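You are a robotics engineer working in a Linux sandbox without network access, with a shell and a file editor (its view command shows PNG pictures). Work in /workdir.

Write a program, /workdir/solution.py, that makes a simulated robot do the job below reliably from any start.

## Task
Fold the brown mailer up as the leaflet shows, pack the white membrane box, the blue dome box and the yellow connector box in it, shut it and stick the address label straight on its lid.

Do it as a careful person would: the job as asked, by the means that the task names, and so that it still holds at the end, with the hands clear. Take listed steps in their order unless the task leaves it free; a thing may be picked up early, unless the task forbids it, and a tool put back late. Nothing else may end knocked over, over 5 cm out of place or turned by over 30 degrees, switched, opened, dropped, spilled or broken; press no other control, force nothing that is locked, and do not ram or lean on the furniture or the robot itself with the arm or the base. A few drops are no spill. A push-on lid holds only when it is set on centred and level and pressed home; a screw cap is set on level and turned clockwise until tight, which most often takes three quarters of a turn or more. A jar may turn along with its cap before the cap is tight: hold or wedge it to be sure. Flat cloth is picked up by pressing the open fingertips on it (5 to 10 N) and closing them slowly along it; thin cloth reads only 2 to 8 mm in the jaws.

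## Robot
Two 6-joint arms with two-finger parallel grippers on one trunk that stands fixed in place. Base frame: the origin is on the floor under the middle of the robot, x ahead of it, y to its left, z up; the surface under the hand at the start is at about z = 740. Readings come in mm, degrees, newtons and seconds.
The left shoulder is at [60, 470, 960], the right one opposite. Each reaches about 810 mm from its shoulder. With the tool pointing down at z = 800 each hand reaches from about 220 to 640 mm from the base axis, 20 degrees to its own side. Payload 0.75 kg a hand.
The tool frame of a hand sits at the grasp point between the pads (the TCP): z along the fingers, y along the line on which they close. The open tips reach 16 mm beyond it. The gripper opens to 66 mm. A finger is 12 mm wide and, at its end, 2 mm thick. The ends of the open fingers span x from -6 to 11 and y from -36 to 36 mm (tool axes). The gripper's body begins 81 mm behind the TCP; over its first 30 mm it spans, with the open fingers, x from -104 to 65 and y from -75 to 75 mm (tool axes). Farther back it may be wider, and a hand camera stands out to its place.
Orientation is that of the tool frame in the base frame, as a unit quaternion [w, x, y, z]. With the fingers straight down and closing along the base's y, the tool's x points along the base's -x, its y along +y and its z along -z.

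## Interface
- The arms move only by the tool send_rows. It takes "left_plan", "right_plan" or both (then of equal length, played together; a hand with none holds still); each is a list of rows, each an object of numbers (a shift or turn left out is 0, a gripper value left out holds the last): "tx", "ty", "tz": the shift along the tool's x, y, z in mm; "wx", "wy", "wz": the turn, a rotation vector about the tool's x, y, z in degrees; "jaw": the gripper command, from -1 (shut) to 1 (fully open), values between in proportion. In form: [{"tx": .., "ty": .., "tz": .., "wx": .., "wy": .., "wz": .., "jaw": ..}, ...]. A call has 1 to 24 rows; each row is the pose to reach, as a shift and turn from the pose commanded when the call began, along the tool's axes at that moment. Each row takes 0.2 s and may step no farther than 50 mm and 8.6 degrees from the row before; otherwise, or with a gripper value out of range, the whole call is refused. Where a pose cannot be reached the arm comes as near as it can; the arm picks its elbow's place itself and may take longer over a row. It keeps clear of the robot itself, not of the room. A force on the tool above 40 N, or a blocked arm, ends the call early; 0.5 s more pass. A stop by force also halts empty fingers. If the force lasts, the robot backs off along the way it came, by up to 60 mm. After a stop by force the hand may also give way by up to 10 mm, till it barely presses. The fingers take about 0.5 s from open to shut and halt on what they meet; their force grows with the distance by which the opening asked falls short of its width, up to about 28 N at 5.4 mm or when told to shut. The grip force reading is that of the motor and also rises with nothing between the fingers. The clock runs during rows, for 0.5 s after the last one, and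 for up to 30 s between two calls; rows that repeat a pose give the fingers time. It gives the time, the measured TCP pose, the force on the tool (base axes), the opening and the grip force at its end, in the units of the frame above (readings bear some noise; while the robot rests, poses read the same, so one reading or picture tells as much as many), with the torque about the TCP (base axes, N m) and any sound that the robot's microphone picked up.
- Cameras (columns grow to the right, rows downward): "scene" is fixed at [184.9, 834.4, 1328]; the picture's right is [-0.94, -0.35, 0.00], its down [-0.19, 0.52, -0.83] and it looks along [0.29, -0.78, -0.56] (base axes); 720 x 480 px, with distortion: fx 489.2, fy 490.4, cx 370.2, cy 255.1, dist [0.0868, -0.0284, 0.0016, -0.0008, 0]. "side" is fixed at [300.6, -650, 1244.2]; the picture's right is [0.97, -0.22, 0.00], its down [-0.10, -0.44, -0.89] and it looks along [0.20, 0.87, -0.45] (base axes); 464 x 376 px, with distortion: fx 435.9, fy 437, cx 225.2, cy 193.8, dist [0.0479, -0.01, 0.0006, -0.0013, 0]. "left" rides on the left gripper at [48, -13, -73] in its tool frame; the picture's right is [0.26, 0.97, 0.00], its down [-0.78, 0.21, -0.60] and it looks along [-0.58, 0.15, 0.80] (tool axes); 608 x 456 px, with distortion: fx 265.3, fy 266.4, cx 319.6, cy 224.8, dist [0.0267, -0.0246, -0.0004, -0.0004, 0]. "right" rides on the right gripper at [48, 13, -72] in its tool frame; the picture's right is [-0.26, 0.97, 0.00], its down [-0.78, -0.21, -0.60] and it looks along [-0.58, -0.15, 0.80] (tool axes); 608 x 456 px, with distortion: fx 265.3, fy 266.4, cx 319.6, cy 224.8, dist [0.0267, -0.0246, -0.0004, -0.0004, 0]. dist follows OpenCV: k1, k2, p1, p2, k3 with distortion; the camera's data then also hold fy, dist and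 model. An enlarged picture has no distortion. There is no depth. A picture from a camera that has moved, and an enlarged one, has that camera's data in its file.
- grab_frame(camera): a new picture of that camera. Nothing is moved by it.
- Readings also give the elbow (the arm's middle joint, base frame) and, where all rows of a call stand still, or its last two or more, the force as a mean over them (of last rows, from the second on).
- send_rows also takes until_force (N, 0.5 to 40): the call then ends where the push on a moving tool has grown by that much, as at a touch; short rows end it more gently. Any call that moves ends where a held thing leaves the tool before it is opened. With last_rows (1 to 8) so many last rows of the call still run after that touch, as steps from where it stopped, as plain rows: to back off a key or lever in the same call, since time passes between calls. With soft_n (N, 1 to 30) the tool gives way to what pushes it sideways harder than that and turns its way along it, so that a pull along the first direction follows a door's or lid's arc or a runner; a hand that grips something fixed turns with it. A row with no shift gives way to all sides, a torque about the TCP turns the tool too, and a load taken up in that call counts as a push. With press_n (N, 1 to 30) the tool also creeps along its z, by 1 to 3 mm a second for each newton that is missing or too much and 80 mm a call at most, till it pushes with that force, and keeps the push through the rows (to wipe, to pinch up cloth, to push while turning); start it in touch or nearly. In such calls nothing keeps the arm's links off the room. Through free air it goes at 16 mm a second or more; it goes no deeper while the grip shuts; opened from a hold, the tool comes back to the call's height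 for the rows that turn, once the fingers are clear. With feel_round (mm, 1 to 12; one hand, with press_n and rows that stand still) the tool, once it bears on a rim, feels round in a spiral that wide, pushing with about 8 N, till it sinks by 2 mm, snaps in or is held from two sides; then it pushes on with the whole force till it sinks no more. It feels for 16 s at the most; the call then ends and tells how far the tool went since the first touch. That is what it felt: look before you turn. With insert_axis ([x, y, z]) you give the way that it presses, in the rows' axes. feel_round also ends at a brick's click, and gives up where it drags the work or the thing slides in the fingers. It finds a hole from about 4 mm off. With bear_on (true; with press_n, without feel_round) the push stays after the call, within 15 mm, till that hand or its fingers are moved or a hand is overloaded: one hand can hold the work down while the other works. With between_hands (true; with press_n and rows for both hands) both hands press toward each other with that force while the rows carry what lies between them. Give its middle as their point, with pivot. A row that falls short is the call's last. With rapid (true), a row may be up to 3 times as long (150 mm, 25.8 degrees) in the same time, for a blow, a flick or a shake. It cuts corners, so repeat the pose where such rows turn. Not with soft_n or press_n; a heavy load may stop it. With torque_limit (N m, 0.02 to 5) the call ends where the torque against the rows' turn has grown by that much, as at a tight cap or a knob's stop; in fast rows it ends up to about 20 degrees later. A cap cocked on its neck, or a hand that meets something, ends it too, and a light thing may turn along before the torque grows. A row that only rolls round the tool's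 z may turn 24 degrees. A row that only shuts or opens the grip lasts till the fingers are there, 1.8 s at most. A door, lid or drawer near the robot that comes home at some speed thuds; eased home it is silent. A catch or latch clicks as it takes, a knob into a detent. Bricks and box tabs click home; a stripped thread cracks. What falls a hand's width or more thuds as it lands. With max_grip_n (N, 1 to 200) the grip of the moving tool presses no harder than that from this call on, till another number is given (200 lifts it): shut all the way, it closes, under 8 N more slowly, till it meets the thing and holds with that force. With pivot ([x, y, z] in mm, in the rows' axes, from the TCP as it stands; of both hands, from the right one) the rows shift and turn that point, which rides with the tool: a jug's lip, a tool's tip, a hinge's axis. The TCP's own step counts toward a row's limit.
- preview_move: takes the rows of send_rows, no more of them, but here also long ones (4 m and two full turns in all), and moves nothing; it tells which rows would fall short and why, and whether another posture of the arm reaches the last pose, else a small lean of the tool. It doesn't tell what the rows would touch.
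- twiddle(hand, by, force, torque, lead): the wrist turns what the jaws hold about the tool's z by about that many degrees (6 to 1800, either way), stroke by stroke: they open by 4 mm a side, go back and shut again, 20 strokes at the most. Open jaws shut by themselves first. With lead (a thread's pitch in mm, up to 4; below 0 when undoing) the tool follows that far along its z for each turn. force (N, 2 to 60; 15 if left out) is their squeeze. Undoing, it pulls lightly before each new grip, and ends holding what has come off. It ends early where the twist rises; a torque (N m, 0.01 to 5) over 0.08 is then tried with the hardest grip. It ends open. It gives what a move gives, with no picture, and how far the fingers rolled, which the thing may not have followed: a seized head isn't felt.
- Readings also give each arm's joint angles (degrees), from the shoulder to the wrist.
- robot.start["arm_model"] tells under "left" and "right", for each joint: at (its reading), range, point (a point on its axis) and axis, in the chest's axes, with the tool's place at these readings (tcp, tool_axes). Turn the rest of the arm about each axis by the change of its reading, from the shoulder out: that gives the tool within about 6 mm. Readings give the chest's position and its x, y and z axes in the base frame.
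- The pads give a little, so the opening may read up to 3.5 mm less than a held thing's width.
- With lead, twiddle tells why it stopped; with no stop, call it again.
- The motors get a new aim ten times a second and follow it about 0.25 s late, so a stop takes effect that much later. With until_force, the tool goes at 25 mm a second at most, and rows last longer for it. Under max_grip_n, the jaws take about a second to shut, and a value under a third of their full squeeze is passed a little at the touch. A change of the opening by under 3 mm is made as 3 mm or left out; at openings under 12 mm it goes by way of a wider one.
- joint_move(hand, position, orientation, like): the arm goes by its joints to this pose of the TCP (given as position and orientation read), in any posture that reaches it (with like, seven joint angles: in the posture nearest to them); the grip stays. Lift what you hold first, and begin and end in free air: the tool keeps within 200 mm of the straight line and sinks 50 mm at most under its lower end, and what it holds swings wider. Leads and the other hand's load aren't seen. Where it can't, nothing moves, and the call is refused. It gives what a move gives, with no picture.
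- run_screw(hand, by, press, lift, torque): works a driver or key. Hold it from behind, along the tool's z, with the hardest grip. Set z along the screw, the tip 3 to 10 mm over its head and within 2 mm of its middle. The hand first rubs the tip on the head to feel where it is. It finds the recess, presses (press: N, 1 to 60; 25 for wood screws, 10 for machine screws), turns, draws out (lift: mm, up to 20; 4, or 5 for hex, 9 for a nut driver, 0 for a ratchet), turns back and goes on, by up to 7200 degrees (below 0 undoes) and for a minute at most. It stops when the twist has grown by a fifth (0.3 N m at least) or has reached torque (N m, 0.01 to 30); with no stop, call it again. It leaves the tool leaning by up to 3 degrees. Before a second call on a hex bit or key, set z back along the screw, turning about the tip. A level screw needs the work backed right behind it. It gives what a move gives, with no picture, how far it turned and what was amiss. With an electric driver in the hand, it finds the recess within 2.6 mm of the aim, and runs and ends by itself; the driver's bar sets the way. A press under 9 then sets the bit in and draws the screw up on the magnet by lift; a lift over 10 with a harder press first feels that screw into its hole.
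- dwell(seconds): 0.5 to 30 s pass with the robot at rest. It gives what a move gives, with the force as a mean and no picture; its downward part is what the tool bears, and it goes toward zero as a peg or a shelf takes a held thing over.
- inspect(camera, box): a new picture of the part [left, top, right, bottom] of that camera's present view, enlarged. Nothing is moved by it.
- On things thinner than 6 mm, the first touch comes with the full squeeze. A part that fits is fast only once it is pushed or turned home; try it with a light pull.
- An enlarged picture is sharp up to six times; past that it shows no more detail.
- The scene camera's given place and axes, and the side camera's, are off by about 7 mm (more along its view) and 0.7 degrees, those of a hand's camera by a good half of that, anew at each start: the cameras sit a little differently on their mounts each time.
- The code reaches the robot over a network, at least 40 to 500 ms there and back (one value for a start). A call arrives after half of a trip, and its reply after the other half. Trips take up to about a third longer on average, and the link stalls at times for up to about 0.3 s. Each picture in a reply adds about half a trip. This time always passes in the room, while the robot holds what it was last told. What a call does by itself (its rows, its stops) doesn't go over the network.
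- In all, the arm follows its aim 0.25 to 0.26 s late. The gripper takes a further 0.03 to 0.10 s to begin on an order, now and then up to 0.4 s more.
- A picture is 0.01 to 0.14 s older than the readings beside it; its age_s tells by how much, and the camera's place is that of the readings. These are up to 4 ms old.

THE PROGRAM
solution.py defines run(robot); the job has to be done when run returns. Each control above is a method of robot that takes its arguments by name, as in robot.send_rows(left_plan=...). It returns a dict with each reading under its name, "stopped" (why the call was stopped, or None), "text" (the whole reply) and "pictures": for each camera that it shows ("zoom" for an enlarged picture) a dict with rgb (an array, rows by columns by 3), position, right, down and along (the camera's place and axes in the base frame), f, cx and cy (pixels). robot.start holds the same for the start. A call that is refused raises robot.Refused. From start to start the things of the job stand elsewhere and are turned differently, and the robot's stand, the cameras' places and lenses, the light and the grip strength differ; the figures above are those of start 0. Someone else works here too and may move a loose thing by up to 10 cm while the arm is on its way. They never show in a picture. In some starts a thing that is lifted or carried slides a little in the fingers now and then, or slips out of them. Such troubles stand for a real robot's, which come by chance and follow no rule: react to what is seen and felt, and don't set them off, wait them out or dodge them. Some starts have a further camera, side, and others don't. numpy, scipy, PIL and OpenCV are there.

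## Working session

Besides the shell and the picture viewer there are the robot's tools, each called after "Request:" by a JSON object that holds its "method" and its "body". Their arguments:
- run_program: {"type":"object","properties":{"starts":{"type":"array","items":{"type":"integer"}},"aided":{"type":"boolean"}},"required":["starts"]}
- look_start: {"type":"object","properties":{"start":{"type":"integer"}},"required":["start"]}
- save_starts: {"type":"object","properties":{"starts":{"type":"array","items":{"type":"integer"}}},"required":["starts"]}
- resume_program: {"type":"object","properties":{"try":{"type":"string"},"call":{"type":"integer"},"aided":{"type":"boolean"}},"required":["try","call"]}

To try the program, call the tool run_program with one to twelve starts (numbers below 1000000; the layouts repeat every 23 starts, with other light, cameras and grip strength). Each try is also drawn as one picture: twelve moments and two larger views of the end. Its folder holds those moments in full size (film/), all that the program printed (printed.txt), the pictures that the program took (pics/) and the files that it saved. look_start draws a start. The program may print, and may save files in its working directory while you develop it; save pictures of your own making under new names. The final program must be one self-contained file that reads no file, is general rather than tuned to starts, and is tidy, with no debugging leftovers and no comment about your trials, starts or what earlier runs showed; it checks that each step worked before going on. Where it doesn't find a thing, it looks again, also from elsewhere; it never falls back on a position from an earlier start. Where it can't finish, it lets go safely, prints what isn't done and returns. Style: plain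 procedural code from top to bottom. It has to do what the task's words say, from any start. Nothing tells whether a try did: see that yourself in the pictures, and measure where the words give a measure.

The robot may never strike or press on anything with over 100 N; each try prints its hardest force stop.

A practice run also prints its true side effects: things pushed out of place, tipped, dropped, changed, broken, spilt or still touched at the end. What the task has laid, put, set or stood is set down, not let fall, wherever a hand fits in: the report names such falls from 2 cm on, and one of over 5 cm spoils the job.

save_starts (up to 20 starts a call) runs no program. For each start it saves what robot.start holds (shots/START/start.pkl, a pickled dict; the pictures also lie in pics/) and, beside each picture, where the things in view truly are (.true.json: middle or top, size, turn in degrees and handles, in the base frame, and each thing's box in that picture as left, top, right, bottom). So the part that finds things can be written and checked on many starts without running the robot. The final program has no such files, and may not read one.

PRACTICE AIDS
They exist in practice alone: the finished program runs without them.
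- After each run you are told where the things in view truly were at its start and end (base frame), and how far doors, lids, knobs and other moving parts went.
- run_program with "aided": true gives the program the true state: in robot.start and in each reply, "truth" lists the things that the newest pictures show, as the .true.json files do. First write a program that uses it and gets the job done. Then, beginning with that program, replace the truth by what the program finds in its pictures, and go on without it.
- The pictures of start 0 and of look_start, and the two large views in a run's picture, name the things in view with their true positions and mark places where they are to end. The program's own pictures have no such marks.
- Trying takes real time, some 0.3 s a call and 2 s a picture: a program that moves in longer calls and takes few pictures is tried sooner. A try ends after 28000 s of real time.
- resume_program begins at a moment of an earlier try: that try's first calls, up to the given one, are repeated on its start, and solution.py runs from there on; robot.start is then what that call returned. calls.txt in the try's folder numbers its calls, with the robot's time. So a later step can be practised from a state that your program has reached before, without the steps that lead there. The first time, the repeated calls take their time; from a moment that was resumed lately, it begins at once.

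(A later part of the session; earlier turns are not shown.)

```bash
cd /workdir && cat dev/steps.py
```

```text
from lab import *
def lift(h,x,y,az,r,flip,lean,top=42,N=10,Pz=20,Fi=1):
    d=min(62-r,14); x-=d*cs(az); y-=d*sn(az); w=d+r+4
    A=lambda z,t,w:Q(x,y,z+5*abs(sn(lean)),az,t,w,flip,lean)
    for k in range(3):
        S['quiet']=1
        move(**{h:[A(70,-3,w),A(12,-3,w)]},jaws={h:w},kw={'max_grip_n':N})
        move(**{h:A(2,-3,w)},speed=25)
        play({h:[A(2,-3,w)]*2},push={h:[0,0,-Pz]})
        play({h:[A(2,-3,w-3)]*2},jaws={h:r-12},push={h:V(-Fi*cs(az),-Fi*sn(az),-Pz)})
        S['quiet']=0
        move(**{h:[A(2+2*sn(t),t,d*cs(t)+np.sqrt(r*r-(d*sn(t))**2)) for t in (top/3,top*2/3,top)]},turn=30)
        ok=S['r'][h+'_gripper_width']>r-6 or 'right_grip_force' not in S['r']
        play({h:[A(4,top,w-8),A(9,top,w-8)]},jaws={h:66},push={h:[0,0,0]})
        move(**{h:[A(35,top,66),A(80,0,66)]})
        S['M']=trueM()
        if ok: break
def hold(h,x,y,tilt=45,az=0,H=15,w=50):
    s=SIDE[h]; L=lambda z:P(s*x,y,z,90+s*(90-az),tilt,90+s*(90-az))
    move(**{h:[L(70),L(12)]},jaws={h:w})
    move(**{h:L(5)},speed=20); S['goal'][h]=tip(h); move(**{h:tip(h)},push={h:[0,0,-H]})
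    S['M']=trueM()
def unhold(h):
    T=S['goal'][h]; play({h:[pose([0,0,z],np.eye(3))@T for z in (2,8)]},push={h:[0,0,0]})
    move(**{h:pose([0,0,70],np.eye(3))@T})
class quiet:
    def __enter__(s): S['quiet']=1
    def __exit__(s,*a): S['quiet']=0
from boxmodel import frames
def G(h,panel,ang,x,y,d,flip=-1,off=0,M=None):
    return (S['M'] if M is None else M)@frames(ang)[panel]@at(h,(x,y,off),(cs(d),sn(d),0),(0,0,flip))
def A(h,p,body,jaw,side=0): return S['M']@at(h,p,body,jaw,side)
def up(T,z): return pose([0,0,z],np.eye(3))@T
def back(T,d): return T@pose([0,0,-d],np.eye(3))
def press(h,T,H=18,w=0):
    with quiet():
        move(**{h:[up(T,70),up(T,8)]},jaws={h:w},kw={'max_grip_n':200})
        move(**{h:T},speed=20); S['goal'][h]=tip(h)
    move(**{h:tip(h)},push={h:[0,0,-H]})
def look(w=200,z=30):
    for c in ('scene','side'):
        if c in S['cams']: zoom(c,W(0,20,z),w)
    a=angles()
    if a: log('   seen',a)
def shift(name,x,y,yaw,h='left'):
    t=thing(name); c=t['centre']; s=(t['yaw']+90)%180-90; T=pose([c[0],c[1],744],down(s)); U=pose([x,y,744.5],down(yaw))
    with quiet():
        move(**{h:[up(T,70),up(T,25)]},jaws={h:66},kw={'max_grip_n':15}); move(**{h:T},speed=50)
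    play({h:[T]*5},jaws={h:t['size'][1]-12})
    move(**{h:[up(T,50),up(U,50),up(U,10),U]},speed=150)
    with quiet():
        play({h:[U]*2},jaws={h:66}); move(**{h:up(U,90)})
def ear(h,wall,a,t=0,e0=0):
    s=1 if wall=='back' else -1; n=h+' '+wall+' ear'; U=lambda p,k=0:A(h,p,(.9-.55*k,-.35*k,1) if s>0 else (.46-.16*k,-.25*k,1),(-1,0,0))
    def E(e):
        F=frames({wall:a,'right '+wall+' ear':e})['right '+wall+' ear']
        return U((F@[122,s*(59+min(e,100)*.12),-7,1])[:3],min(e/80,1)),1.3*V(*(F[:3,2]*[SIDE[h],1,1]))
    y=s*(62+37*cs(a)+44*sn(-e0))
    with quiet():
        move(**{h:[U((150,y,75)),U((150,y,14)),U((124,y,12))]},jaws={h:0},speed=120)
        move(**{h:[E(e)[0] for e in (0,20,40,60)]},push={h:E(60)[1]},speed=60)
    move(**{h:[E(e)[0] for e in (80,100,120,141)]},push={h:E(130)[1]},speed=60); S['ang'][n]=75
    if t: dwell(t)
    move(**{h:[E(115)[0],up(E(100)[0],45)]},push={h:[0,0,0]})
def fork(h,O,N,y=-8,lean=-.2):
    d=np.subtract(O,N); w=np.hypot(*d)
    return A(h,((O[0]+N[0])/2,y,(O[1]+N[1])/2),(-d[1]/w,lean,d[0]/w),(d[0],0,d[1])),w

def I(h,a,b,c,s,off=0):
    return S['M']@frames({h+' outer':a,h+' top':b,h+' inner':c})[h+' inner']@at(h,(149+s,-8,off),(1,-.2,0),(0,0,-1))
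def flap(h,top=97):
    ang=S['ang']; T=A(h,(203,-8,4),(.2,-.2,1),(1,0,0),33)
    with quiet():
        move(**{h:[up(T,60),T]},jaws={h:66},kw={'max_grip_n':200})
    move(**{h:I(h,0,0,82,10)},jaws={h:0},speed=18)
    move(**{h:[I(h,a,0,c,12) for a,c in ((20,65),(45,42),(70,18),(86,0))]},speed=50,push={h:V(-1.5*SIDE[h],0,0)}); ang[h+' outer']=86; ang[h+' inner']=0
    with quiet():
        move(**{h:I(h,76,0,0,12,-34)},jaws={h:50},push={h:[0,0,0]},speed=60)
        move(**{h:I(h,76,0,0,-9.5,-34)},speed=50)
        move(**{h:[I(h,76,0,0,-9.5,-10),I(h,80,0,0,-9.5)]},jaws={h:14},speed=40,push={h:V(-SIDE[h],0,0)})
    play({h:[I(h,80,0,0,-9.5)]*3},jaws={h:0})
    move(**{h:[I(h,a,b,0,s-6.8) for a,b,s in ((72,15,-3),(60,30,-2),(40,56,0))]},speed=50,push={h:V(2*SIDE[h],0,-2)})
    move(**{h:[I(h,a,b,0,s-6.8) for a,b,s in ((25,74,1),(12,88,2),(4,top,3))]},speed=50,push={h:V(0,0,-3)}); dwell(3)
    move(**{h:[I(h,a,b,0,-4) for a,b in ((30,68),(55,42),(86,12))]},speed=70,push={h:V(-1.5*SIDE[h],0,0)}); dwell(2)
    with quiet():
        move(**{h:[I(h,70,22,0,-4),I(h,48,40,0,-4)]},push={h:[0,0,0]},speed=80); ang.update({h+' outer':48,h+' top':40})
        move(**{h:I(h,48,40,0,2,3)},jaws={h:40},speed=20)
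    move(**{h:I(h,48,40,0,70,3)})
def roll(h):
    T,w=fork(h,(148,52),(138,55),0,0)
    move(**{h:[up(T,55),T]},jaws={h:w},speed=100)
    for O,N,k in (((146,36),(102,54),0),((118,40),(72,59),0),((96,38),(58,54),.2),((96,35),(63,46),.6),((96,33),(70,38),1),((96,33),(77,35),1)):
        T,w=fork(h,O,N,-8*k,-.2*k); move(**{h:T},jaws={h:w},push={h:V(-SIDE[h],0,0)},speed=30,turn=25)
def seat(h):
    Z=lambda z,w=10:fork(h,(95,z),(95-w,z))[0]
    move(**{h:Z(19,27)},jaws={h:27},speed=25)
    play({h:[Z(20,22),Z(22,17),Z(24,13),Z(25),Z(26)]},jaws={h:9},push={h:[0,0,0]})
    play({h:[Z(26)]*3},jaws={h:0})
    play({h:[Z(z) for z in (26,24,22)]},jaws={h:0},push={h:[0,0,-24]})
    play({h:[Z(z) for z in (20,18,16)]},jaws={h:0},push={h:[0,0,-28]})
    T=tip(h); play({h:[T]*2},jaws={h:0},push={h:[0,0,0]}); move(**{h:T},jaws={h:40})
def nudge(h):
    U=lambda p:A(h,p,(.2,-.2,1),(1,0,0))
    K=lambda a,r,o=7:U((65,48.5+r*cs(a)+o*sn(a),1.5+r*sn(a)-o*cs(a)))
    with quiet():
        move(**{h:[U((130,0,215)),U((120,150,215)),U((65,150,200)),K(58,168)]},jaws={h:0})
    move(**{h:[K(a,172) for a in (65,75,85,94)]},speed=120)
    K=lambda a,r,o=7:U((60,-48.5-r*cs(a)-o*sn(a),1.5+r*sn(a)-o*cs(a)))
    with quiet():
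        move(**{h:[U((65,70,215)),U((110,-60,200)),U((80,-95,90)),K(55,38)]})
    move(**{h:[K(a,38) for a in (70,85,96)]},speed=50)
    move(**{h:[K(65,40),U((70,-85,110)),U((140,-40,125))]})
TRAY={'front':89,'back':89,**{h+' '+n:90 for h in HANDS for n in ('outer','top','inner','front ear','back ear')}}
def clamp(h,y=-28,H=15):
    T=A(h,(90,y,36),(0,-.35,1),(1,0,0))
    with quiet():
        move(**{h:[up(T,70),T]},jaws={h:36},speed=120,kw={'max_grip_n':200})
        play({h:[T]*3},jaws={h:0})
    play({h:[T]*2},push={h:[0,0,-H]}); S['M']=trueM()
def unclamp(h):
    T=S['goal'][h]
    with quiet():
        play({h:[T]},push={h:[0,0,0]}); play({h:[T]*2},jaws={h:36}); move(**{h:up(T,80)})
def on(h,panel,ang,p,body,jaw=(0,0,1)):
    return S['M']@frames({'back':89,**ang})[panel]@at(h,p,body,jaw)
def wing(h):
    n=h+' wing'; K=lambda e:on(h,n,{n:e},(107,155,0),(.27,1,0))
    with quiet():
        swing(**{h:back(K(0),50)},jaws={h:36}); move(**{h:K(0)},speed=100); play({h:[K(0)]*3},jaws={h:0})
    move(**{h:[K(e) for e in (25,50,75,105)]}); dwell(2)
    with quiet():
        move(**{h:[K(80),K(58)]}); play({h:[K(58)]*2},jaws={h:24})
    move(**{h:back(K(58),45)}); S['ang'][n]=58
    C=lambda x,d,b=12:(on(h,'lid',{},(x,156,(d-b)/2),(1,1,0)),d+b)
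    with quiet():
        T,w=C(125,23); swing(**{h:back(T,30)},jaws={h:w}); move(**{h:T})
    S['ang'][n]=95
    for a in ((85,23),(68,21),(60,14,8)): T,w=C(*a); move(**{h:T},jaws={h:w},speed=40,push={h:V(-SIDE[h],0,0)})
    T,w=C(60,5,2); play({h:[T]*4},jaws={h:4},push={h:[0,0,0]})
    T,w=C(70,23); move(**{h:T},jaws={h:w},speed=30); move(**{h:back(C(110,23)[0],30)})
def tuck(h):
    K=lambda l,t,s=14:on(h,'tuck',{'lid':l,'tuck':t},(40,191+s,0),(.2,1,0)); ang=S['ang']
    with quiet():
        move(**{h:[up(S['goal'][h],90),K(0,0,65)]},jaws={h:44}); move(**{h:K(0,0)},speed=100)
        play({h:[K(0,0)]*3},jaws={h:0})
    for part in (((-14,25),(-30,50)),((-48,80),(-66,110))): ang['lid'],ang['tuck']=part[-1]; move(**{h:[K(*a) for a in part]},turn=40,speed=60,push={h:V(0,1.5,-2)})
    dwell(4); ang.update(lid=-35,tuck=60)
    with quiet():
        move(**{h:[K(-50,85),K(-36,60)]},push={h:[0,0,0]}); play({h:[K(-36,60)]*2},jaws={h:30})
    move(**{h:K(-36,60,70)})
def shut(h,g):
    def C(y,d,b=18,l=-35,n=0): return on(h,'lid',{'lid':l},(35,y,d),(.2,1,n))@pose([0,-SIDE[h]*(d+b)/2,0],np.eye(3)),d+b
    ang=S['ang']
    with quiet():
        T,w=C(228,8,28,n=.55); move(**{h:[back(T,25),T]},jaws={h:w})
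    ang['tuck']=105
    for a,n in (((211,20),.45),((194,25),.3),((176,22),.1),((167,14,10),0)): T,w=C(*a,n=n); move(**{h:T},jaws={h:w},speed=40,push={h:V(0,-1,-2)})
    T,w=C(167,5,2); play({h:[T]*4},jaws={h:0},push={h:[0,0,0]}); unclamp(g)
    move(**{g:A(g,(190,-40,150),(0,-.35,1),(1,0,0))})
    for ls in ((-20,-5),(10,25),(40,58)): ang['lid']=ls[-1]; move(**{h:[C(167,5,2,l)[0] for l in ls]},speed=50,turn=35,push={h:[0,0,-3]})
    dwell(4); ang['lid']=34
    move(**{h:[C(167,5,2,l)[0] for l in (46,34)]},push={h:[0,0,0]})
    T,w=C(180,24,l=34); move(**{h:T},jaws={h:w},speed=30); move(**{h:C(220,24,l=34)[0]})
def down_lid(h):
    def K(l,t,w): return A(h,(frames({'back':90,'lid':l})['lid']@[22,172,-1.5,1])[:3],(.1,-sn(t),cs(t)),(0,-1,0),-w/2)
    with quiet(): move(**{h:[up(S['goal'][h],30),up(K(30,0,26),40)]},jaws={h:26})
    for l,t in ((30,0),(42,6),(55,12),(63,15),(70,15),(78,6),(85,0),(91,0)): S['ang']['lid']=l; move(**{h:K(l,t,26)},speed=50,push={h:[0,0,-2*(l>30)]})
    play({h:[K(91,0,26)]*3},push={h:[0,0,-15]}); dwell(3)
    unhold(h)
def ridge(h,l,t,s2=23,x=33,k=.2):
    s1=np.interp(l,[-30,40],[14,27])
    F=frames({'back':90,'lid':l,'tuck':t}); a=(F['lid']@[x,191-s1,-1.5,1])[:3]; b=(F['tuck']@[x,191+s2,-1.5,1])[:3]; d=unit(b-a)
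    return A(h,(a+b)/2,(k,d[2],-d[1]),d),np.linalg.norm(b-a)
def lab():
    t=thing('address label')
    if t: log('   label',np.round((np.linalg.inv(S['M'])@[*t['centre'],1])[:3],1),t['centre'],t['yaw'],t['tilt'],t['size'],t['foot_top_z'])
def nip(L,e=22,az=-22,d=0): return L@at('right',V0(27,-12,0)+d*sph(az,90),sph(az,90-e),(0,0,1))
def V0(*a): return np.array(a,float)
EDGE={'right inner':(149,-20,0,46,-1,0),'left inner':(-149,20,180,46,1,0),'front':(-30,-48.5,-90,49,-1,0),'tuck':(-25,191,90,41.6,1,0)}
def astride(n,d,z,t,w):
    x,y,az,r,s,k=EDGE[n]
    return S['M']@pose([x,y,0],rot('z',az))@at('right',(-d,0,z+5*abs(k)),(-sn(t),k,cs(t)),(s*cs(t),0,s*sn(t)),-s*w/2)
def real(): return 'right_grip_force' in S['r']
def relook():
    if real() and thing('brown mailer'): S['M']=trueM()
NAMES={'left inner':'left inner wall','right inner':'right inner wall','front':'front wall','tuck':'tuck flap'}
def prise(n,h='left',top=42):
    r=EDGE[n][3]; d=min(62-r,14); K=lambda z,t,w,s=0:astride(n,d+s,z,t,w); inward=-V(cs(EDGE[n][2]),sn(EDGE[n][2]),0); a=0
    for k in range(5):
        t0=-2.5 if a<5 else 0
        with quiet():
            move(**{h:[K(70,t0,66),K(10,t0,66)]},jaws={h:66},kw={'max_grip_n':17 if n in ('front','tuck') else 12},turn=100)
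            play({h:[K(z,t0,66) for z in (7,4,3.5)]}); play({h:[K(3.5,t0,66)]},push={h:[0,0,-18]})
        play({h:[K(3.5,t0,65),K(3.5,t0,64)]},jaws={h:r-4-a/2})
        move(**{h:[K(3.5+2*sn(t),t,d*cs(t)+np.sqrt(r*r-(d*sn(t))**2)-a/5,t/10) for t in (top/3,top*2/3,top)]},turn=42,push={h:2*inward+[0,0,-25]})
        w=S['r'][h+'_gripper_width']
        with quiet(): play({h:[K(z,top,w+(66-w)*f,4) for z,f in ((5,.4),(6,.7),(7,.9),(10,1))]},jaws={h:66},push={h:[0,0,0]})
        move(**{h:[K(35,top,66),K(70,0,66)]}); relook()
        a=[t['now'] for t in S['r']['truth'] if NAMES[n].split(' wall')[0].split(' flap')[0] in t['name'] and 'ear' not in t['name']] or [a+20*(w>r-8 or a>0)]; a=a[0] if real() else 40
        if a>29: S['ang'][n]=a; break
def take(n,h='left'):
    K=lambda z,t,w:astride(n,10,z,t,w)
    with quiet():
        move(**{h:[K(70,-3,64),K(12,-3,64)]},jaws={h:64},kw={'max_grip_n':12},turn=100); move(**{h:K(3,0,64)},speed=25); play({h:[K(3,0,64)]*2},push={h:[0,0,-18]})
    move(**{h:[K(3,3,40),K(3,3,16)]},jaws={h:16},speed=10)
    move(**{h:astride(n,0,6,0,0)},jaws={h:0},push={h:[0,0,-2]},speed=8,kw={'max_grip_n':200}); S['ang'][n]=88
def twist():
    h,g=HANDS; ang=S['ang']
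    take('front'); F=lambda a:astride('front',0,6,a-90,0)
    S['M']=pose([358,200,740],rot('z',-90)); move(left=F(90)); move(left=F(128),turn=40); dwell(1)
    with quiet(): move(left=F(72),turn=60,push={h:[0,0,0]}); play({h:[F(72)]*2},jaws={h:30})
    move(left=back(F(72),75)); ang['front']=65; relook()
def grab():
    take('tuck')
    S['M']=pose([350,135,740],rot('z',-90)); move(left=astride('tuck',0,6,0,0),speed=120); relook()
def walls():
    h,g=HANDS; ang=S['ang']
    def K(a): return S['M']@frames({'back':a,'tuck':np.interp(a,[0,90,150],[90,8,-8])})['tuck']@at(h,(25,195,0),(0,1,0),(0,0,1))
    U=lambda p:A(g,p,(.4,-.31,1),(-1,-.08,0)); swing(right=U((150,-25,130))); press(g,U((76,-26,3)),18)
    for part in ((10,25),(40,55,70),(85,100),(110,117)): a=part[-1]; ang.update(back=a,tuck=max(90-a,0)); move(left=[K(a) for a in part],speed=70,push={h:V(0,-2*sn(a),2*cs(a)-2)})
    with quiet():
        play({h:[K(117)],g:[up(S['goal'][g],z) for z in (2,8)]},push={h:V(0,0,-3),g:[0,0,0]}); move(right=[U((140,-30,50)),U((200,-25,110))])
    M0=S['M']
    for part in ((128,135),(142,149)): ang['back']=part[-1]; S['M']=mix(M0,pose([398,100,740],rot('z',-90)),(part[-1]-128)/21); move(left=[K(a) for a in part],speed=70,push={h:[0,0,-3]})
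    relook()
    B=lambda a,o=-2:A(g,(frames({'back':a})['back']@[35,86,o,1])[:3],(.5,0,1),(-1,0,0))
    with quiet():
        swing(right=A(g,(150,40,130),(.42,0,1),(-1,0,0))); move(right=[up(B(135),60),up(B(135),5)])
    for a,f in ((142,10),(155,18),(168,14)): move(right=B(a),speed=15,push={g:[0,0,-f]})
    dwell(4); look(170); ang['back']=137
    with quiet():
        move(right=[B(150),B(135),up(B(135),10)],speed=40,push={g:[0,0,0]}); move(right=[up(B(135),60),A(g,(200,0,130),(.42,0,1),(-1,0,0))])
    ang['back']=95; move(left=[K(a) for a in (135,120,108,96)],speed=100,push={h:[0,0,0]})
    with quiet(): play({h:[K(96)]*2},jaws={h:40})
    move(left=back(K(96),60)); relook()
    with quiet():
        move(left=A(h,(150,-20,230),(.1,-.1,1),(0,-1,0))); swing(left=A(h,(150,-60,170),(.1,-.15,1),(1,0,0)),right=A(g,(170,-70,130),(.45,-.2,1),(1,0,0)),jaws={h:0})
    press(h,A(h,(55,-18,3),(.15,-.25,1),(1,0,0)),18)
    F=lambda a,o=-3:A(g,(frames({'front':a})['front']@[45,-87,o,1])[:3],(.55,-.05-.3*np.clip((a-100)/50,0,1),1),(1,0,0))
    with quiet(): move(right=[up(F(60,-20),60),F(60,-20)])
    move(right=[F(a) for a in (80,100,120,138)],speed=60,push={g:V(0,3.5,-3)})
    for a,f in ((152,14),(168,12)): move(right=F(a),speed=15,push={g:V(0,1.5,-f)})
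    dwell(4); look(170)
    move(right=[F(140),F(120),F(100),F(85,-10),up(F(85,-10),60)],push={g:[0,0,0]},speed=80); ang['front']=95; unhold(h); relook()
PIVOT=pose([0,37,0],np.eye(3))
def lean(h,p):
    for k in np.arange(0,.7,.05):
        T=pose([0,0,0],rot('z',-90))@at('right',(0,0,0),rot('z',90)@(k*unit((SHOULDER[h]-p)*[1,1,0])+[0,-.15*SIDE[h],1]),(-1,0,0)); T[:3,3]=p
        if np.linalg.norm(p-216*T[:3,2]-SHOULDER[h])<520: break
    return T
def drag(M):
    P0,P1=S['M']@PIVOT,M@PIVOT; turn=np.clip(rv(P0[:3,:3].T@P1[:3,:3])[2],-70,70)
    H={h:[lean(h,mix(P0,P1,f)[:3,3]+rot('z',turn*(f-.5))@[0,-92*SIDE[h],3]) for f in np.linspace(0,1,7)] for h in HANDS}
    with quiet():
        move(**{h:[up(H[h][0],90),up(H[h][0],8)] for h in HANDS},jaws={h:0 for h in HANDS},kw={'max_grip_n':200})
        move(**{h:H[h][0] for h in HANDS},speed=15,push={h:[0,0,-9] for h in HANDS})
    move(**H,speed=70); S['M']=M
    with quiet(): play({h:[up(H[h][-1],z) for z in (2,8)] for h in HANDS},push={h:[0,0,0] for h in HANDS})
    move(**{h:up(H[h][-1],90) for h in HANDS}); relook()
def carry(n,M,h='left'):
    take(n); M0=S['M']; H=np.linalg.inv(M0@PIVOT)@S['goal'][h]
    move(left=[mix(M0@PIVOT,M@PIVOT,f)@H for f in np.linspace(0,1,9)[1:]],speed=120,push={h:[0,0,0]}); S['M']=M
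    F=lambda a:astride(n,0,6,a-90,0)
    with quiet(): move(left=F(58)); play({h:[up(F(58),3),up(F(58),8)]},jaws={h:30})
    move(left=back(F(58),80)); S['ang'][n]=52; relook()
def haul(p,h='left'):
    a=(S['M']@PIVOT)[:3,3]; o=70*unit((SHOULDER[h]-a)*[1,1,0])+[0,0,3]
    H=[lean(h,a+(np.array(p)-a)*f+o) for f in np.linspace(0,1,5)]
    press(h,H[0],14); move(**{h:H},speed=100,push={h:3.5*unit(p-a)+[0,0,-14]}); unhold(h); relook()
```

```bash
cd /workdir && cat runs/089_start12/out.txt | tail -60 | cut -c1-200; cat dev/last.sh; cat dev/boxmodel.py dev/geo.py dev/dry.py dev/dryr.py dev/flatfit.py dev/util.py
```

```text
resumed 83.8 83.8
93.8 7  l-31,-68,2 e-1,-0,-0 w61/15 F-2,3,21 344,207,741,-93,0 
95.8 7  l-30,-41,5 e-0,-4,-5 w43/0 F-5,1,16 348,206,741,-93,0 fw=23
98.7 7  l-29,-68,70 e1,1,-0 w66/0 F-1 354,205,742,-93,0 
107.8 7  l-31,-66,3 e-1,2,-0 w53/14 F-2,2,21 354,205,741,-93,0 fw=26
109.8 7  l-30,-44,6 e0,-8,-4 w40/13 F-10,4,21 359,204,741,-94,0 fw=70
112.7 7  l-30,-68,70 e0,0,-0 w66/0 F-0 368,203,742,-94,0 fw=34 liw=42
119.1 8  l-30,-47,4 e0,-0,0 w17/3 F-1,-0,17 367,203,741,-94,0 fw=84
120.3 8  l-32,-49,5 e-2,-0,-1 w2/20 F-2 369,204,742,-94,1 fw=87
121.0 8  l-32,-49,5 e-2,-0,-1 w2/20 F-1 359,201,742,-90,1 
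122.6 8  l-28,-47,8 e2,1,3 w2/19 F-4,2,9 360,198,743,-89,2 bw=2 fw=119
124.1 8 dwell l-28,-46,8 e2,1,2 w2/20 F-5,2,9  
127.7 8  l-30,-85,71 e-0,2,-2 w30/0 F-1 359,202,742,-90,0 bw=0 fw=64
138.3 8  l-25,209,3 e-0,0,1 w47/14 F-1,0,18  
140.3 8  l-29,179,5 e-4,-0,-6 w34/0 F3,-1,21 348,198,742,-88,0 tf=4
143.4 8  l-26,213,71 e-1,3,1 w66/0 F2 342,199,742,-88,0 
152.5 8  l-26,210,3 e-1,1,1 w41/10 F1,-1,18 340,199,742,-88,0 tf=7
154.9 8  l-29,179,5 e-5,2,-3 w40/15 F3,0,25 331,194,742,-85,0 tf=50
158.0 8  l-25,212,72 e-0,2,2 w66/0 F1 328,194,742,-85,0 riw=43 tf=22
164.4 8  l-24,207,4 e1,-2,0 w36/16 F-1,-0,19 326,193,742,-85,0 tf=26
166.4 8  l-28,179,5 e-4,2,-4 w35/13 F6,-1,20 318,191,742,-83,0 tf=69
169.4 8  l-27,212,71 e-2,2,1 w66/0 F-0 315,192,742,-84,0 tf=32
176.2 8  l-29,191,4 e-4,2,1 w21/8 F-3,2,26 308,190,742,-83,0 tf=63
177.4 8  l-25,189,4 e-0,-2,-2 w2/20 F2 314,191,742,-84,0 tf=87
178.7 8  l-25,189,5 e0,-2,-1 w2/20 F-7,3,2 349,137,741,-91,0 
179.9 8  r181,-18,122 e1,1,2 w66/0 F-2  
183.6 8  r75,-26,3 e0,0,-0 w0/16 F0,1,18  
185.2 8  l-27,178,59 e-2,0,-7 w2/20 F8,-5,-3 349,137,742,-91,0 bw=15 l=11 tf=64
187.3 8  l-28,99,135 e-3,2,-4 w2/20 F6,-2,-2 347,138,742,-90,0 bw=61 l=10 tf=26
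189.1 8  l-28,22,144 e-3,0,-2 w2/20 F1 347,138,741,-90,0 l=8 tf=5
190.5 8  l-27,-20,130 e-2,-1,-1 w2/20 F2  tf=-0
194.1 8  l-26,-58,102 e-1,-2,-2 w2/20 F4 364,124,741,-90,0 bw=131 l=7 tf=-6
195.5 8  l-27,-77,76 e-2,-0,-1 w2/20 F5 396,100,742,-89,0 bw=138 l=16 tf=-12
199.6 8  r47,32,18 e12,12,-8 w0/16 F6 395,100,741,-90,0 bw=141 l=12 rbe=-9
200.9 8  r49,34,16 e14,18,-3 w0/16 F3,-2,18  bw=144 l=9 rbe=-14
202.3 8  r48,35,14 e13,22,3 w0/16 F7,1,17  bw=145 l=7 rbe=-19 tf=-10
206.8 8 dwell r48,34,14 e13,22,3 w0/15 F6,2,16  bw=146 l=6 rbe=-23
212.1 8  l-28,33,146 e-3,1,-1 w2/20 F0 393,102,742,-89,0 bw=91 l=4 lbe=-9 rbe=-9 tf=7
214.0 8  l-25,-1,200 e0,-1,-2 w40/0 F-2 393,101,741,-89,0 bw=86
222.0 8  l-54,-18,5 e-0,0,-0 w0/16 F-0,-1,21  
225.5 8  r41,-29,30 e-4,-7,0 w0/16 F-7,-3,7 413,115,741,-75,0 bw=83 fw=79
227.0 8  r56,-21,1 e11,-5,-21 w0/16 F-6,-6,11 414,115,741,-74,0 fw=77
228.6 8  r54,-19,1 e9,-8,-11 w0/16 F-11,-13,15 414,116,741,-74,0 fw=78
233.1 8 dwell r53,-19,1 e8,-7,-11 w0/16 F-11,-13,16  
235.5 8  r45,-61,97 e0,1,-2 w0/16 F-3  fw=64
236.4 8  l-55,-19,11 e-1,-1,-2 w0/15 F-2 413,115,741,-73,0 
237.4 8  l-53,-17,74 e1,1,-1 w0/15 F-2  
d=$(ls -d /workdir/runs/*/ | tail -1); cd $d; awk 'NR==FNR{if($4!="inspect"&&$4!="grab_frame")c[$2]=$1;next}{if($1 in c)$1="#"c[$1];print}' calls.txt out.txt | tail -n ${1:-100} | cut -c1-220
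f=$(ls pics/*.png 2>/dev/null| grep -v 000_ | tail -${4:-12}); [ -n "$f" ] && python3 /workdir/dev/sheet.py /workdir/tmp/a.png ${2:-3} ${3:-450} $f
from kin import *
def mirror(P): return [(-x,y) for x,y in P[::-1]]
def both(P): return P+mirror(P)
PANELS={'base':(None,None,None,both([(93.2,-48.5),(93.2,48.5)])),
 'front':('base',(0,-48.5),(-1,0),both([(89.8,-97.5),(89.8,-48.5)])),
 'back':('base',(0,48.5),(1,0),both([(89.8,48.5),(89.8,97.5)])),
 'lid':('back',(0,97.5),(1,0),both([(82,97.5),(82,191)])),
 'tuck':('lid',(0,191),(1,0),both([(77,191),(77,211),(76,217),(72,225),(64,231),(57,232.6)]))}
for n,(par,x,P) in {'front ear':('front',89.8,[(89.8,-95.5),(108.5,-94.5),(133.5,-79.5),(133.5,-55.5),(130,-51),(89.8,-51)]),
 'back ear':('back',89.8,[(89.8,51),(130,51),(133.5,55.5),(133.5,78.5),(108.5,94),(89.8,95)]),
 'wing':('lid',82,[(82,100),(88,101),(94,104),(103,112),(113,126),(121,139.5),(121,169.5),(82,183.5)]),
 'outer':('base',93.2,[(93.2,-49.7),(142.2,-49.7),(142.2,49.7),(93.2,49.7)]),
 'top':('outer',142.2,[(142.2,-45.7),(149,-45.7),(149,45.7),(142.2,45.7)]),
 'inner':('top',149,[(149,-45.7),(195,-42.7),(195,42.7),(149,45.7)])}.items():
    for h,s in SIDE.items():
        PANELS[h+' '+n]=(par if par in PANELS else h+' '+par,(s*x,0),(0,-s),P if s>0 else mirror(P))
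def frames(ang):
    F={'base':pose([0,0,1.5],np.eye(3))}
    for n,(par,p,a,_) in PANELS.items():
        if par:
            R=rot([*a,0],ang.get(n,0)); p=np.array([*p,0.]); F[n]=F[par]@pose(p-R@p,R)
    return F
"offline clearance model"
from kin import *
from scipy.spatial import ConvexHull
import itertools
def box(x,y,z): return np.array(list(itertools.product(x,y,z)),float)
def hull(V,step=8):
    H=ConvexHull(V); pts=[]
    for s in H.simplices:
        a,b,c=V[s]; n=int(max(np.linalg.norm(a-b),np.linalg.norm(a-c),np.linalg.norm(b-c))/step)+1
        pts+=[a+(b-a)*i/n+(c-a)*j/n for i in range(n+1) for j in range(n+1-i)]
    pts=np.array(pts); _,i=np.unique(np.round(pts/step*1.3),axis=0,return_index=True)
    return dict(V=V,eq=np.unique(H.equations.round(5),axis=0),pts=np.r_[V,pts[i]],tri=H.simplices)
FING={s:hull(np.r_[box((-1,9),(0,2*s),(16.5,)),box((-20,29),(3*s,27*s),(-50,)),box((-18,18),(5*s,27*s),(-72,))],5) for s in (1,-1)}
BODY={'rail':hull(np.r_[box((-25,20),(-75,75),(-72,-96)),box((35,),(-20,20),(-92,-96))]),'motor':hull(box((-38,18),(-17,17),(-96,-132))),
 'd405':hull(np.r_[box((-105,),(-23,23),(-95,)),box((-114,),(-23,23),(-117,)),box((-70,),(-23,23),(-135,)),box((-40,),(-15,15),(-112,-132))]),'wrist':hull(box((-32,28),(-30,30),(-132,-222)),12)}
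CAM={h:hull(box((47,67),(s*3,s*23),(-72,-94))) for h,s in SIDE.items()}
FORE=hull(box((0,320),(-32,32),(-22,22)),20)
def parts(h,q,w):
    T=fk(h,q); P={k:(v,T) for k,v in BODY.items()}; P['cam']=(CAM[h],T)
    for s in (1,-1): P['f%+d'%s]=(FING[s],T@pose([0,s*w/2,0],np.eye(3)))
    R=rot('z',SIDE[h]*q[0])@rot('y',q[1]); P['fore']=(FORE,pose(SHOULDER[h]+R@[59.55,0,300],R@rot('y',q[2]-90)))
    return P
def d1(a,b):
    D=np.linalg.inv(b[1])@a[1]; p=a[0]['pts']@D[:3,:3].T+D[:3,3]; e=b[0]['eq']
    return (p@e[:,:3].T+e[:,3]).max(1).min()
def gap(A,B):
    best=(1e9,'','')
    for n,a in A.items():
        ca=a[1][:3,:3]@a[0]['V'].mean(0)+a[1][:3,3]; ra=np.linalg.norm(a[0]['V']-a[0]['V'].mean(0),axis=1).max()
        for m,b in B.items():
            cb=b[1][:3,:3]@b[0]['V'].mean(0)+b[1][:3,3]; rb=np.linalg.norm(b[0]['V']-b[0]['V'].mean(0),axis=1).max()
            if np.linalg.norm(ca-cb)-ra-rb>min(best[0],60): continue
            d=d1(a,b) if rb>300 else min(d1(a,b),d1(b,a))
            if d<best[0]: best=(d,n,m)
    return best
PLAT={'platform':(hull(box((-300,170),(-600,600),(795,833)),400),np.eye(4))}
TABLE={'table':(hull(box((200,900),(-600,600),(700,740)),400),np.eye(4))}
def report(qs,ws,extra={}):
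    P={h:parts(h,qs[h],ws[h]) for h in qs}; out=[]
    if len(P)==2: out.append(('hands',*gap(P['left'],P['right'])))
    for h in P:
        out.append((h,*gap(P[h],PLAT))); out.append((h,*gap({k:v for k,v in P[h].items() if k[0:2] not in('f+','f-')},{**TABLE,**extra})))
        q=qs[h]; out.append((h,min(70-q[1],q[2]-11,175-abs(q[3]),126-q[4],abs(q[4]),175-abs(q[5]))*2,'joint',str(q.round())))
    return out
from boxmodel import PANELS,frames
CARD={n:hull(np.array([(x,y,z) for x,y in v[3] for z in (-1.5,1.5)]),10) for n,v in PANELS.items()}
def card(M,ang): return {n:(CARD[n],M@F) for n,F in frames(ang).items()}
"dry run of solution.py on a perfect robot: clearances and limits only"
import sys,os,pickle
sys.path[:0]=['/workdir/dev','/workdir']; os.chdir('/workdir/tmp')
from geo import *
import truths
s=int(sys.argv[1])
SEEN={}
class Fake:
    def __init__(self):
        self.start=pickle.load(open(f'/workdir/shots/{s}/start.pkl','rb')); self.start['truth']=list(truths.truth(s).values())
        self.q={h:joints(self.start,h) for h in SIDE}; self.c={h:fk(h,self.q[h]) for h in SIDE}; self.w={h:66 for h in SIDE}; self.t=0;self.n=0
    def rep(self):
        r={'t':self.t,'truth':self.start['truth'],'stopped':None,'text':''}
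        for h in SIDE:
            r[h+'_joint angles']=list(np.insert(self.q[h],2,0)); r[h+'_position']=fk(h,self.q[h])[:3,3]; r[h+'_gripper_width']=self.w[h]
        return r
    def check(self,W):
        import traceback
        ln=[f.lineno for f in traceback.extract_stack() if 'solution' in f.filename or 'steps' in f.filename][:2]
        bad=[f'{w[0]} {w[2]}-{w[3]} {w[1]:.0f}' for w in W.values() if w[1]<(20 if w[2]=="joint" else 8)]
        import re; key=lambda b:(tuple(ln),re.sub(r'\[.*','',b) if 'joint' in b else b.rsplit(' ',1)[0]); val=lambda b:float(b.split()[-1])
        bad=[b for b in bad if val(b)<SEEN.get(key(b),99)-5]; SEEN.update({key(b):val(b) for b in bad})
        if bad: print('line',ln,*bad,sep=' | ')
    def joint_move(self,hand,position,orientation,**k):
        self.c[hand]=read({'h_position':position,'h_orientation':orientation},'h'); self.q[hand]=ik(hand,self.c[hand]); self.t+=2; return self.rep()
    def send_rows(self,**k):
        import arm
        H=[h for h in SIDE if h+'_plan' in k]; c0=dict(self.c); W={}; n=len(k[H[0]+'_plan'])
        for i in range(n):
            for h in H:
                r=k[h+'_plan'][i]; self.c[h]=c0[h]@pose([r['tx'],r['ty'],r['tz']],unrv([r['wx'],r['wy'],r['wz']]))
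                q=ik(h,self.c[h],self.q[h]); q=q+arm.sag(q)-np.degrees(arm.lever(h,q)@arm.S['push'][h]/arm.STIFF); self.q[h]=np.clip(self.q[h],q-arm.DRAG,q+arm.DRAG)
                if 'jaw' in r: self.w[h]=33*(r['jaw']+1)
            if (n-1-i)%2==0:
              for j,w in enumerate(report({h:self.q[h]+arm.S['off'][h] for h in SIDE},self.w,card(arm.S['M'],arm.S.get('ang',{})))):
                if j not in W or w[1]<W[j][1]: W[j]=w
        self.check(W); self.t+=.2*n+.6; return self.rep()
    def inspect(self,**k): return self.rep()
    def grab_frame(self,**k): return self.rep()
    def dwell(self,seconds): self.t+=seconds; return self.rep()
import solution
f=Fake(); solution.run(f); print('time',round(f.t))
"dry run from a resume point: dryr.py run call"
import sys,pickle,re
run,call=sys.argv[1:3]; sys.argv[1]=run.split('start')[1]
src=open('/workdir/dev/dry.py').read().split('import solution')[0]; exec(src)
t=[float(l.split()[1]) for l in open(f'/workdir/runs/{run}/calls.txt') if l.split()[0]==call][0]
f=open(f'/workdir/runs/{run}/states.pkl','rb'); A=[]
while f.peek(1): A.append(pickle.load(f))
st=min(A,key=lambda a:abs(a[0]-t))[1]
F=Fake(); F.t=t
for h in SIDE: F.c[h]=st['cmd'][h]; F.q[h]=ik(h,F.c[h])
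for th in F.start['truth']:
    if th['name']=='brown mailer': th['centre']=list(st['M'][:3,3]); th['yaw']=rv(st['M'][:3,:3])[2]
F.start={**F.start,**F.rep()}
import solution
solution.run(F); print('time',round(F.t)); print(*[l for l in open('out.txt') if 'EXC' in l])
from util import *
from kin import *
from scipy.optimize import least_squares
from scipy.ndimage import map_coordinates
HALF=[(0,232.6),(57,232.6),(64,231),(72,225),(76,217),(77,211),(77,191),(82,191),(82,183.5),(121,169.5),(121,139.5),(113,126),(103,112),(94,104),(88,101),(82,100),(82,97.5),(89.8,97.5),(89.8,95),(108.5,94),(133.5,78.5),(133.5,55.5),(130,51),(142,49.7),(142,45.7),(195,42.7),(195,10),(198,8),(198,-8),(195,-10),(195,-42.7),(142,-45.7),(142,-49.7),(130,-51),(133.5,-55.5),(133.5,-79.5),(108.5,-94.5),(89.8,-95.5),(89.8,-97.5),(11,-97.5),(8,-90),(0,-86.5)]
OUT=np.array(HALF+[(-x,y) for x,y in HALF[-2:0:-1]],float)
def samples(step=6):
    P=[];N=[]
    for a,b in zip(OUT,np.roll(OUT,-1,0)):
        L=np.linalg.norm(b-a)
        if L<7: continue
        n=max(1,int((L-4)/step)); t=(b-a)/L
        for s in 2+(np.arange(n)+.5)/n*(L-4): P.append([*(a+s*t),1.0]);N.append([-t[1],t[0],0])
    for sx in (-1,1):
        for y in (-6,0,6):
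            P+= [[sx*84,y,1],[sx*88.4,y,1]];N+=[[sx,0,0],[-sx,0,0]]
    return np.array(P),np.array(N)
def campose(p): return pose(p['position'],Rot.from_matrix(np.c_[p['right'],p['down'],p['along']]).as_matrix())
def withpose(p,T): return {**p,'position':T[:3,3],'right':T[:3,0],'down':T[:3,1],'along':T[:3,2]}
def brown(rgb):
    f=cv2.GaussianBlur(rgb.astype(np.float32),(0,0),0.8); s=f.sum(2)+30
    return (f[...,0]-f[...,2])/s-2*np.maximum(0,(2*f[...,1]-f[...,0]-f[...,2])/s-0.08), f.max(2)
def fit(p,M,T0=None,ranges=(45,30,20,12,6,4,3)):
    P,N=samples(); P=P@M[:3,:3].T+M[:3,3]; N=N@M[:3,:3].T
    B,V=brown(p['rgb']); dark=cv2.dilate(cv2.morphologyEx((V<55).astype(np.uint8),cv2.MORPH_OPEN,np.ones((5,5))),np.ones((5,5))).astype(np.float32)
    T0=campose(p) if T0 is None else T0; x=np.zeros(6)
    cam=lambda x: withpose(p,T0@pose(x[:3],unrv(x[3:])))
    for r in ranges:
        c=cam(x); u=proj(c,P); t=proj(c,P+np.cross(N,[0,0,1]))-u; n=np.c_[-t[:,1],t[:,0]]; n/=np.linalg.norm(n,axis=1)[:,None]; n*=np.sign(((proj(c,P+N)-u)*n).sum(1))[:,None]
        s=np.arange(-r-2,r+2.1,.5); g=u[:,None]+s[None,:,None]*n[:,None]
        b=map_coordinates(B,[g[...,1],g[...,0]],order=1,cval=np.nan); d=map_coordinates(dark,[g[...,1],g[...,0]],order=1,cval=1)
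        b[d>0.2]=np.nan
        e=np.nan_to_num(b[:,:-6]-b[:,6:],nan=0); k=e.argmax(1); dd=P-c['position']; ok=(e.max(1)>0.07)&(dd@c['along']>0.5*np.linalg.norm(dd,axis=1))
        w=np.maximum(e-0.6*e.max(1)[:,None],0)*(abs(np.arange(e.shape[1])[None]-k[:,None])<8); off=(w*s[3:-3]).sum(1)/(w.sum(1)+1e-9)
        tg=u+off[:,None]*n
        f=lambda x: np.r_[((proj(cam(x),P[ok])-tg[ok])*n[ok]).sum(1),x[:3]/15*r/6,x[3:]/6*r/6]
        res=least_squares(f,x,loss='cauchy',f_scale=r/5); x=res.x
    return campose(cam(x)),ok.sum(),np.median(abs(res.fun[:-6])) if ok.any() else 99,cam(x)
def draw(p,M):
    im=p['rgb'][:,:,::-1].copy(); P,N=samples(4); P=P@M[:3,:3].T+M[:3,3]
    for u in proj(p,P):
        if abs(u).max()<2000: cv2.circle(im,(int(u[0]*16),int(u[1]*16)),14,(0,0,255),-1,cv2.LINE_AA,4)
    return im
import json,cv2,numpy as np
np.set_printoptions(suppress=True,precision=1,linewidth=200)
def loadpic(f):
    p={k:(np.array(v,float) if isinstance(v,list) else v) for k,v in json.load(open(f[:-4]+'.json')).items()}
    p['rgb']=cv2.imread(f)[:,:,::-1].copy(); return p
def proj(p,X):
    d=np.asarray(X,float)-p['position']; z=d@p['along']; x=d@p['right']/z; y=d@p['down']/z
    if 'dist' in p:
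        k1,k2,p1,p2,k3=p['dist']; r2=x*x+y*y; g=1+k1*r2+k2*r2*r2
        x,y=x*g+2*p1*x*y+p2*(r2+2*x*x), y*g+p1*(r2+2*y*y)+2*p2*x*y
    return np.stack([p['cx']+p['f']*x,p['cy']+p.get('fy',p['f'])*y],-1)
def ortho(p,c,yaw,xr,yr,s):
    a=np.radians(yaw); xs=np.arange(xr[0],xr[1],1/s); ys=np.arange(yr[1],yr[0],-1/s)
    X,Y=np.meshgrid(xs,ys); P=np.stack([c[0]+X*np.cos(a)-Y*np.sin(a),c[1]+X*np.sin(a)+Y*np.cos(a),0*X+c[2]],-1)
    u=proj(p,P).astype(np.float32)
    d=P-p['position']; bad=(d@p['along'])<0.45*np.linalg.norm(d,axis=-1); u[bad]=-10
    return cv2.remap(p['rgb'],u[...,0],u[...,1],cv2.INTER_CUBIC)[:,:,::-1].copy()
```

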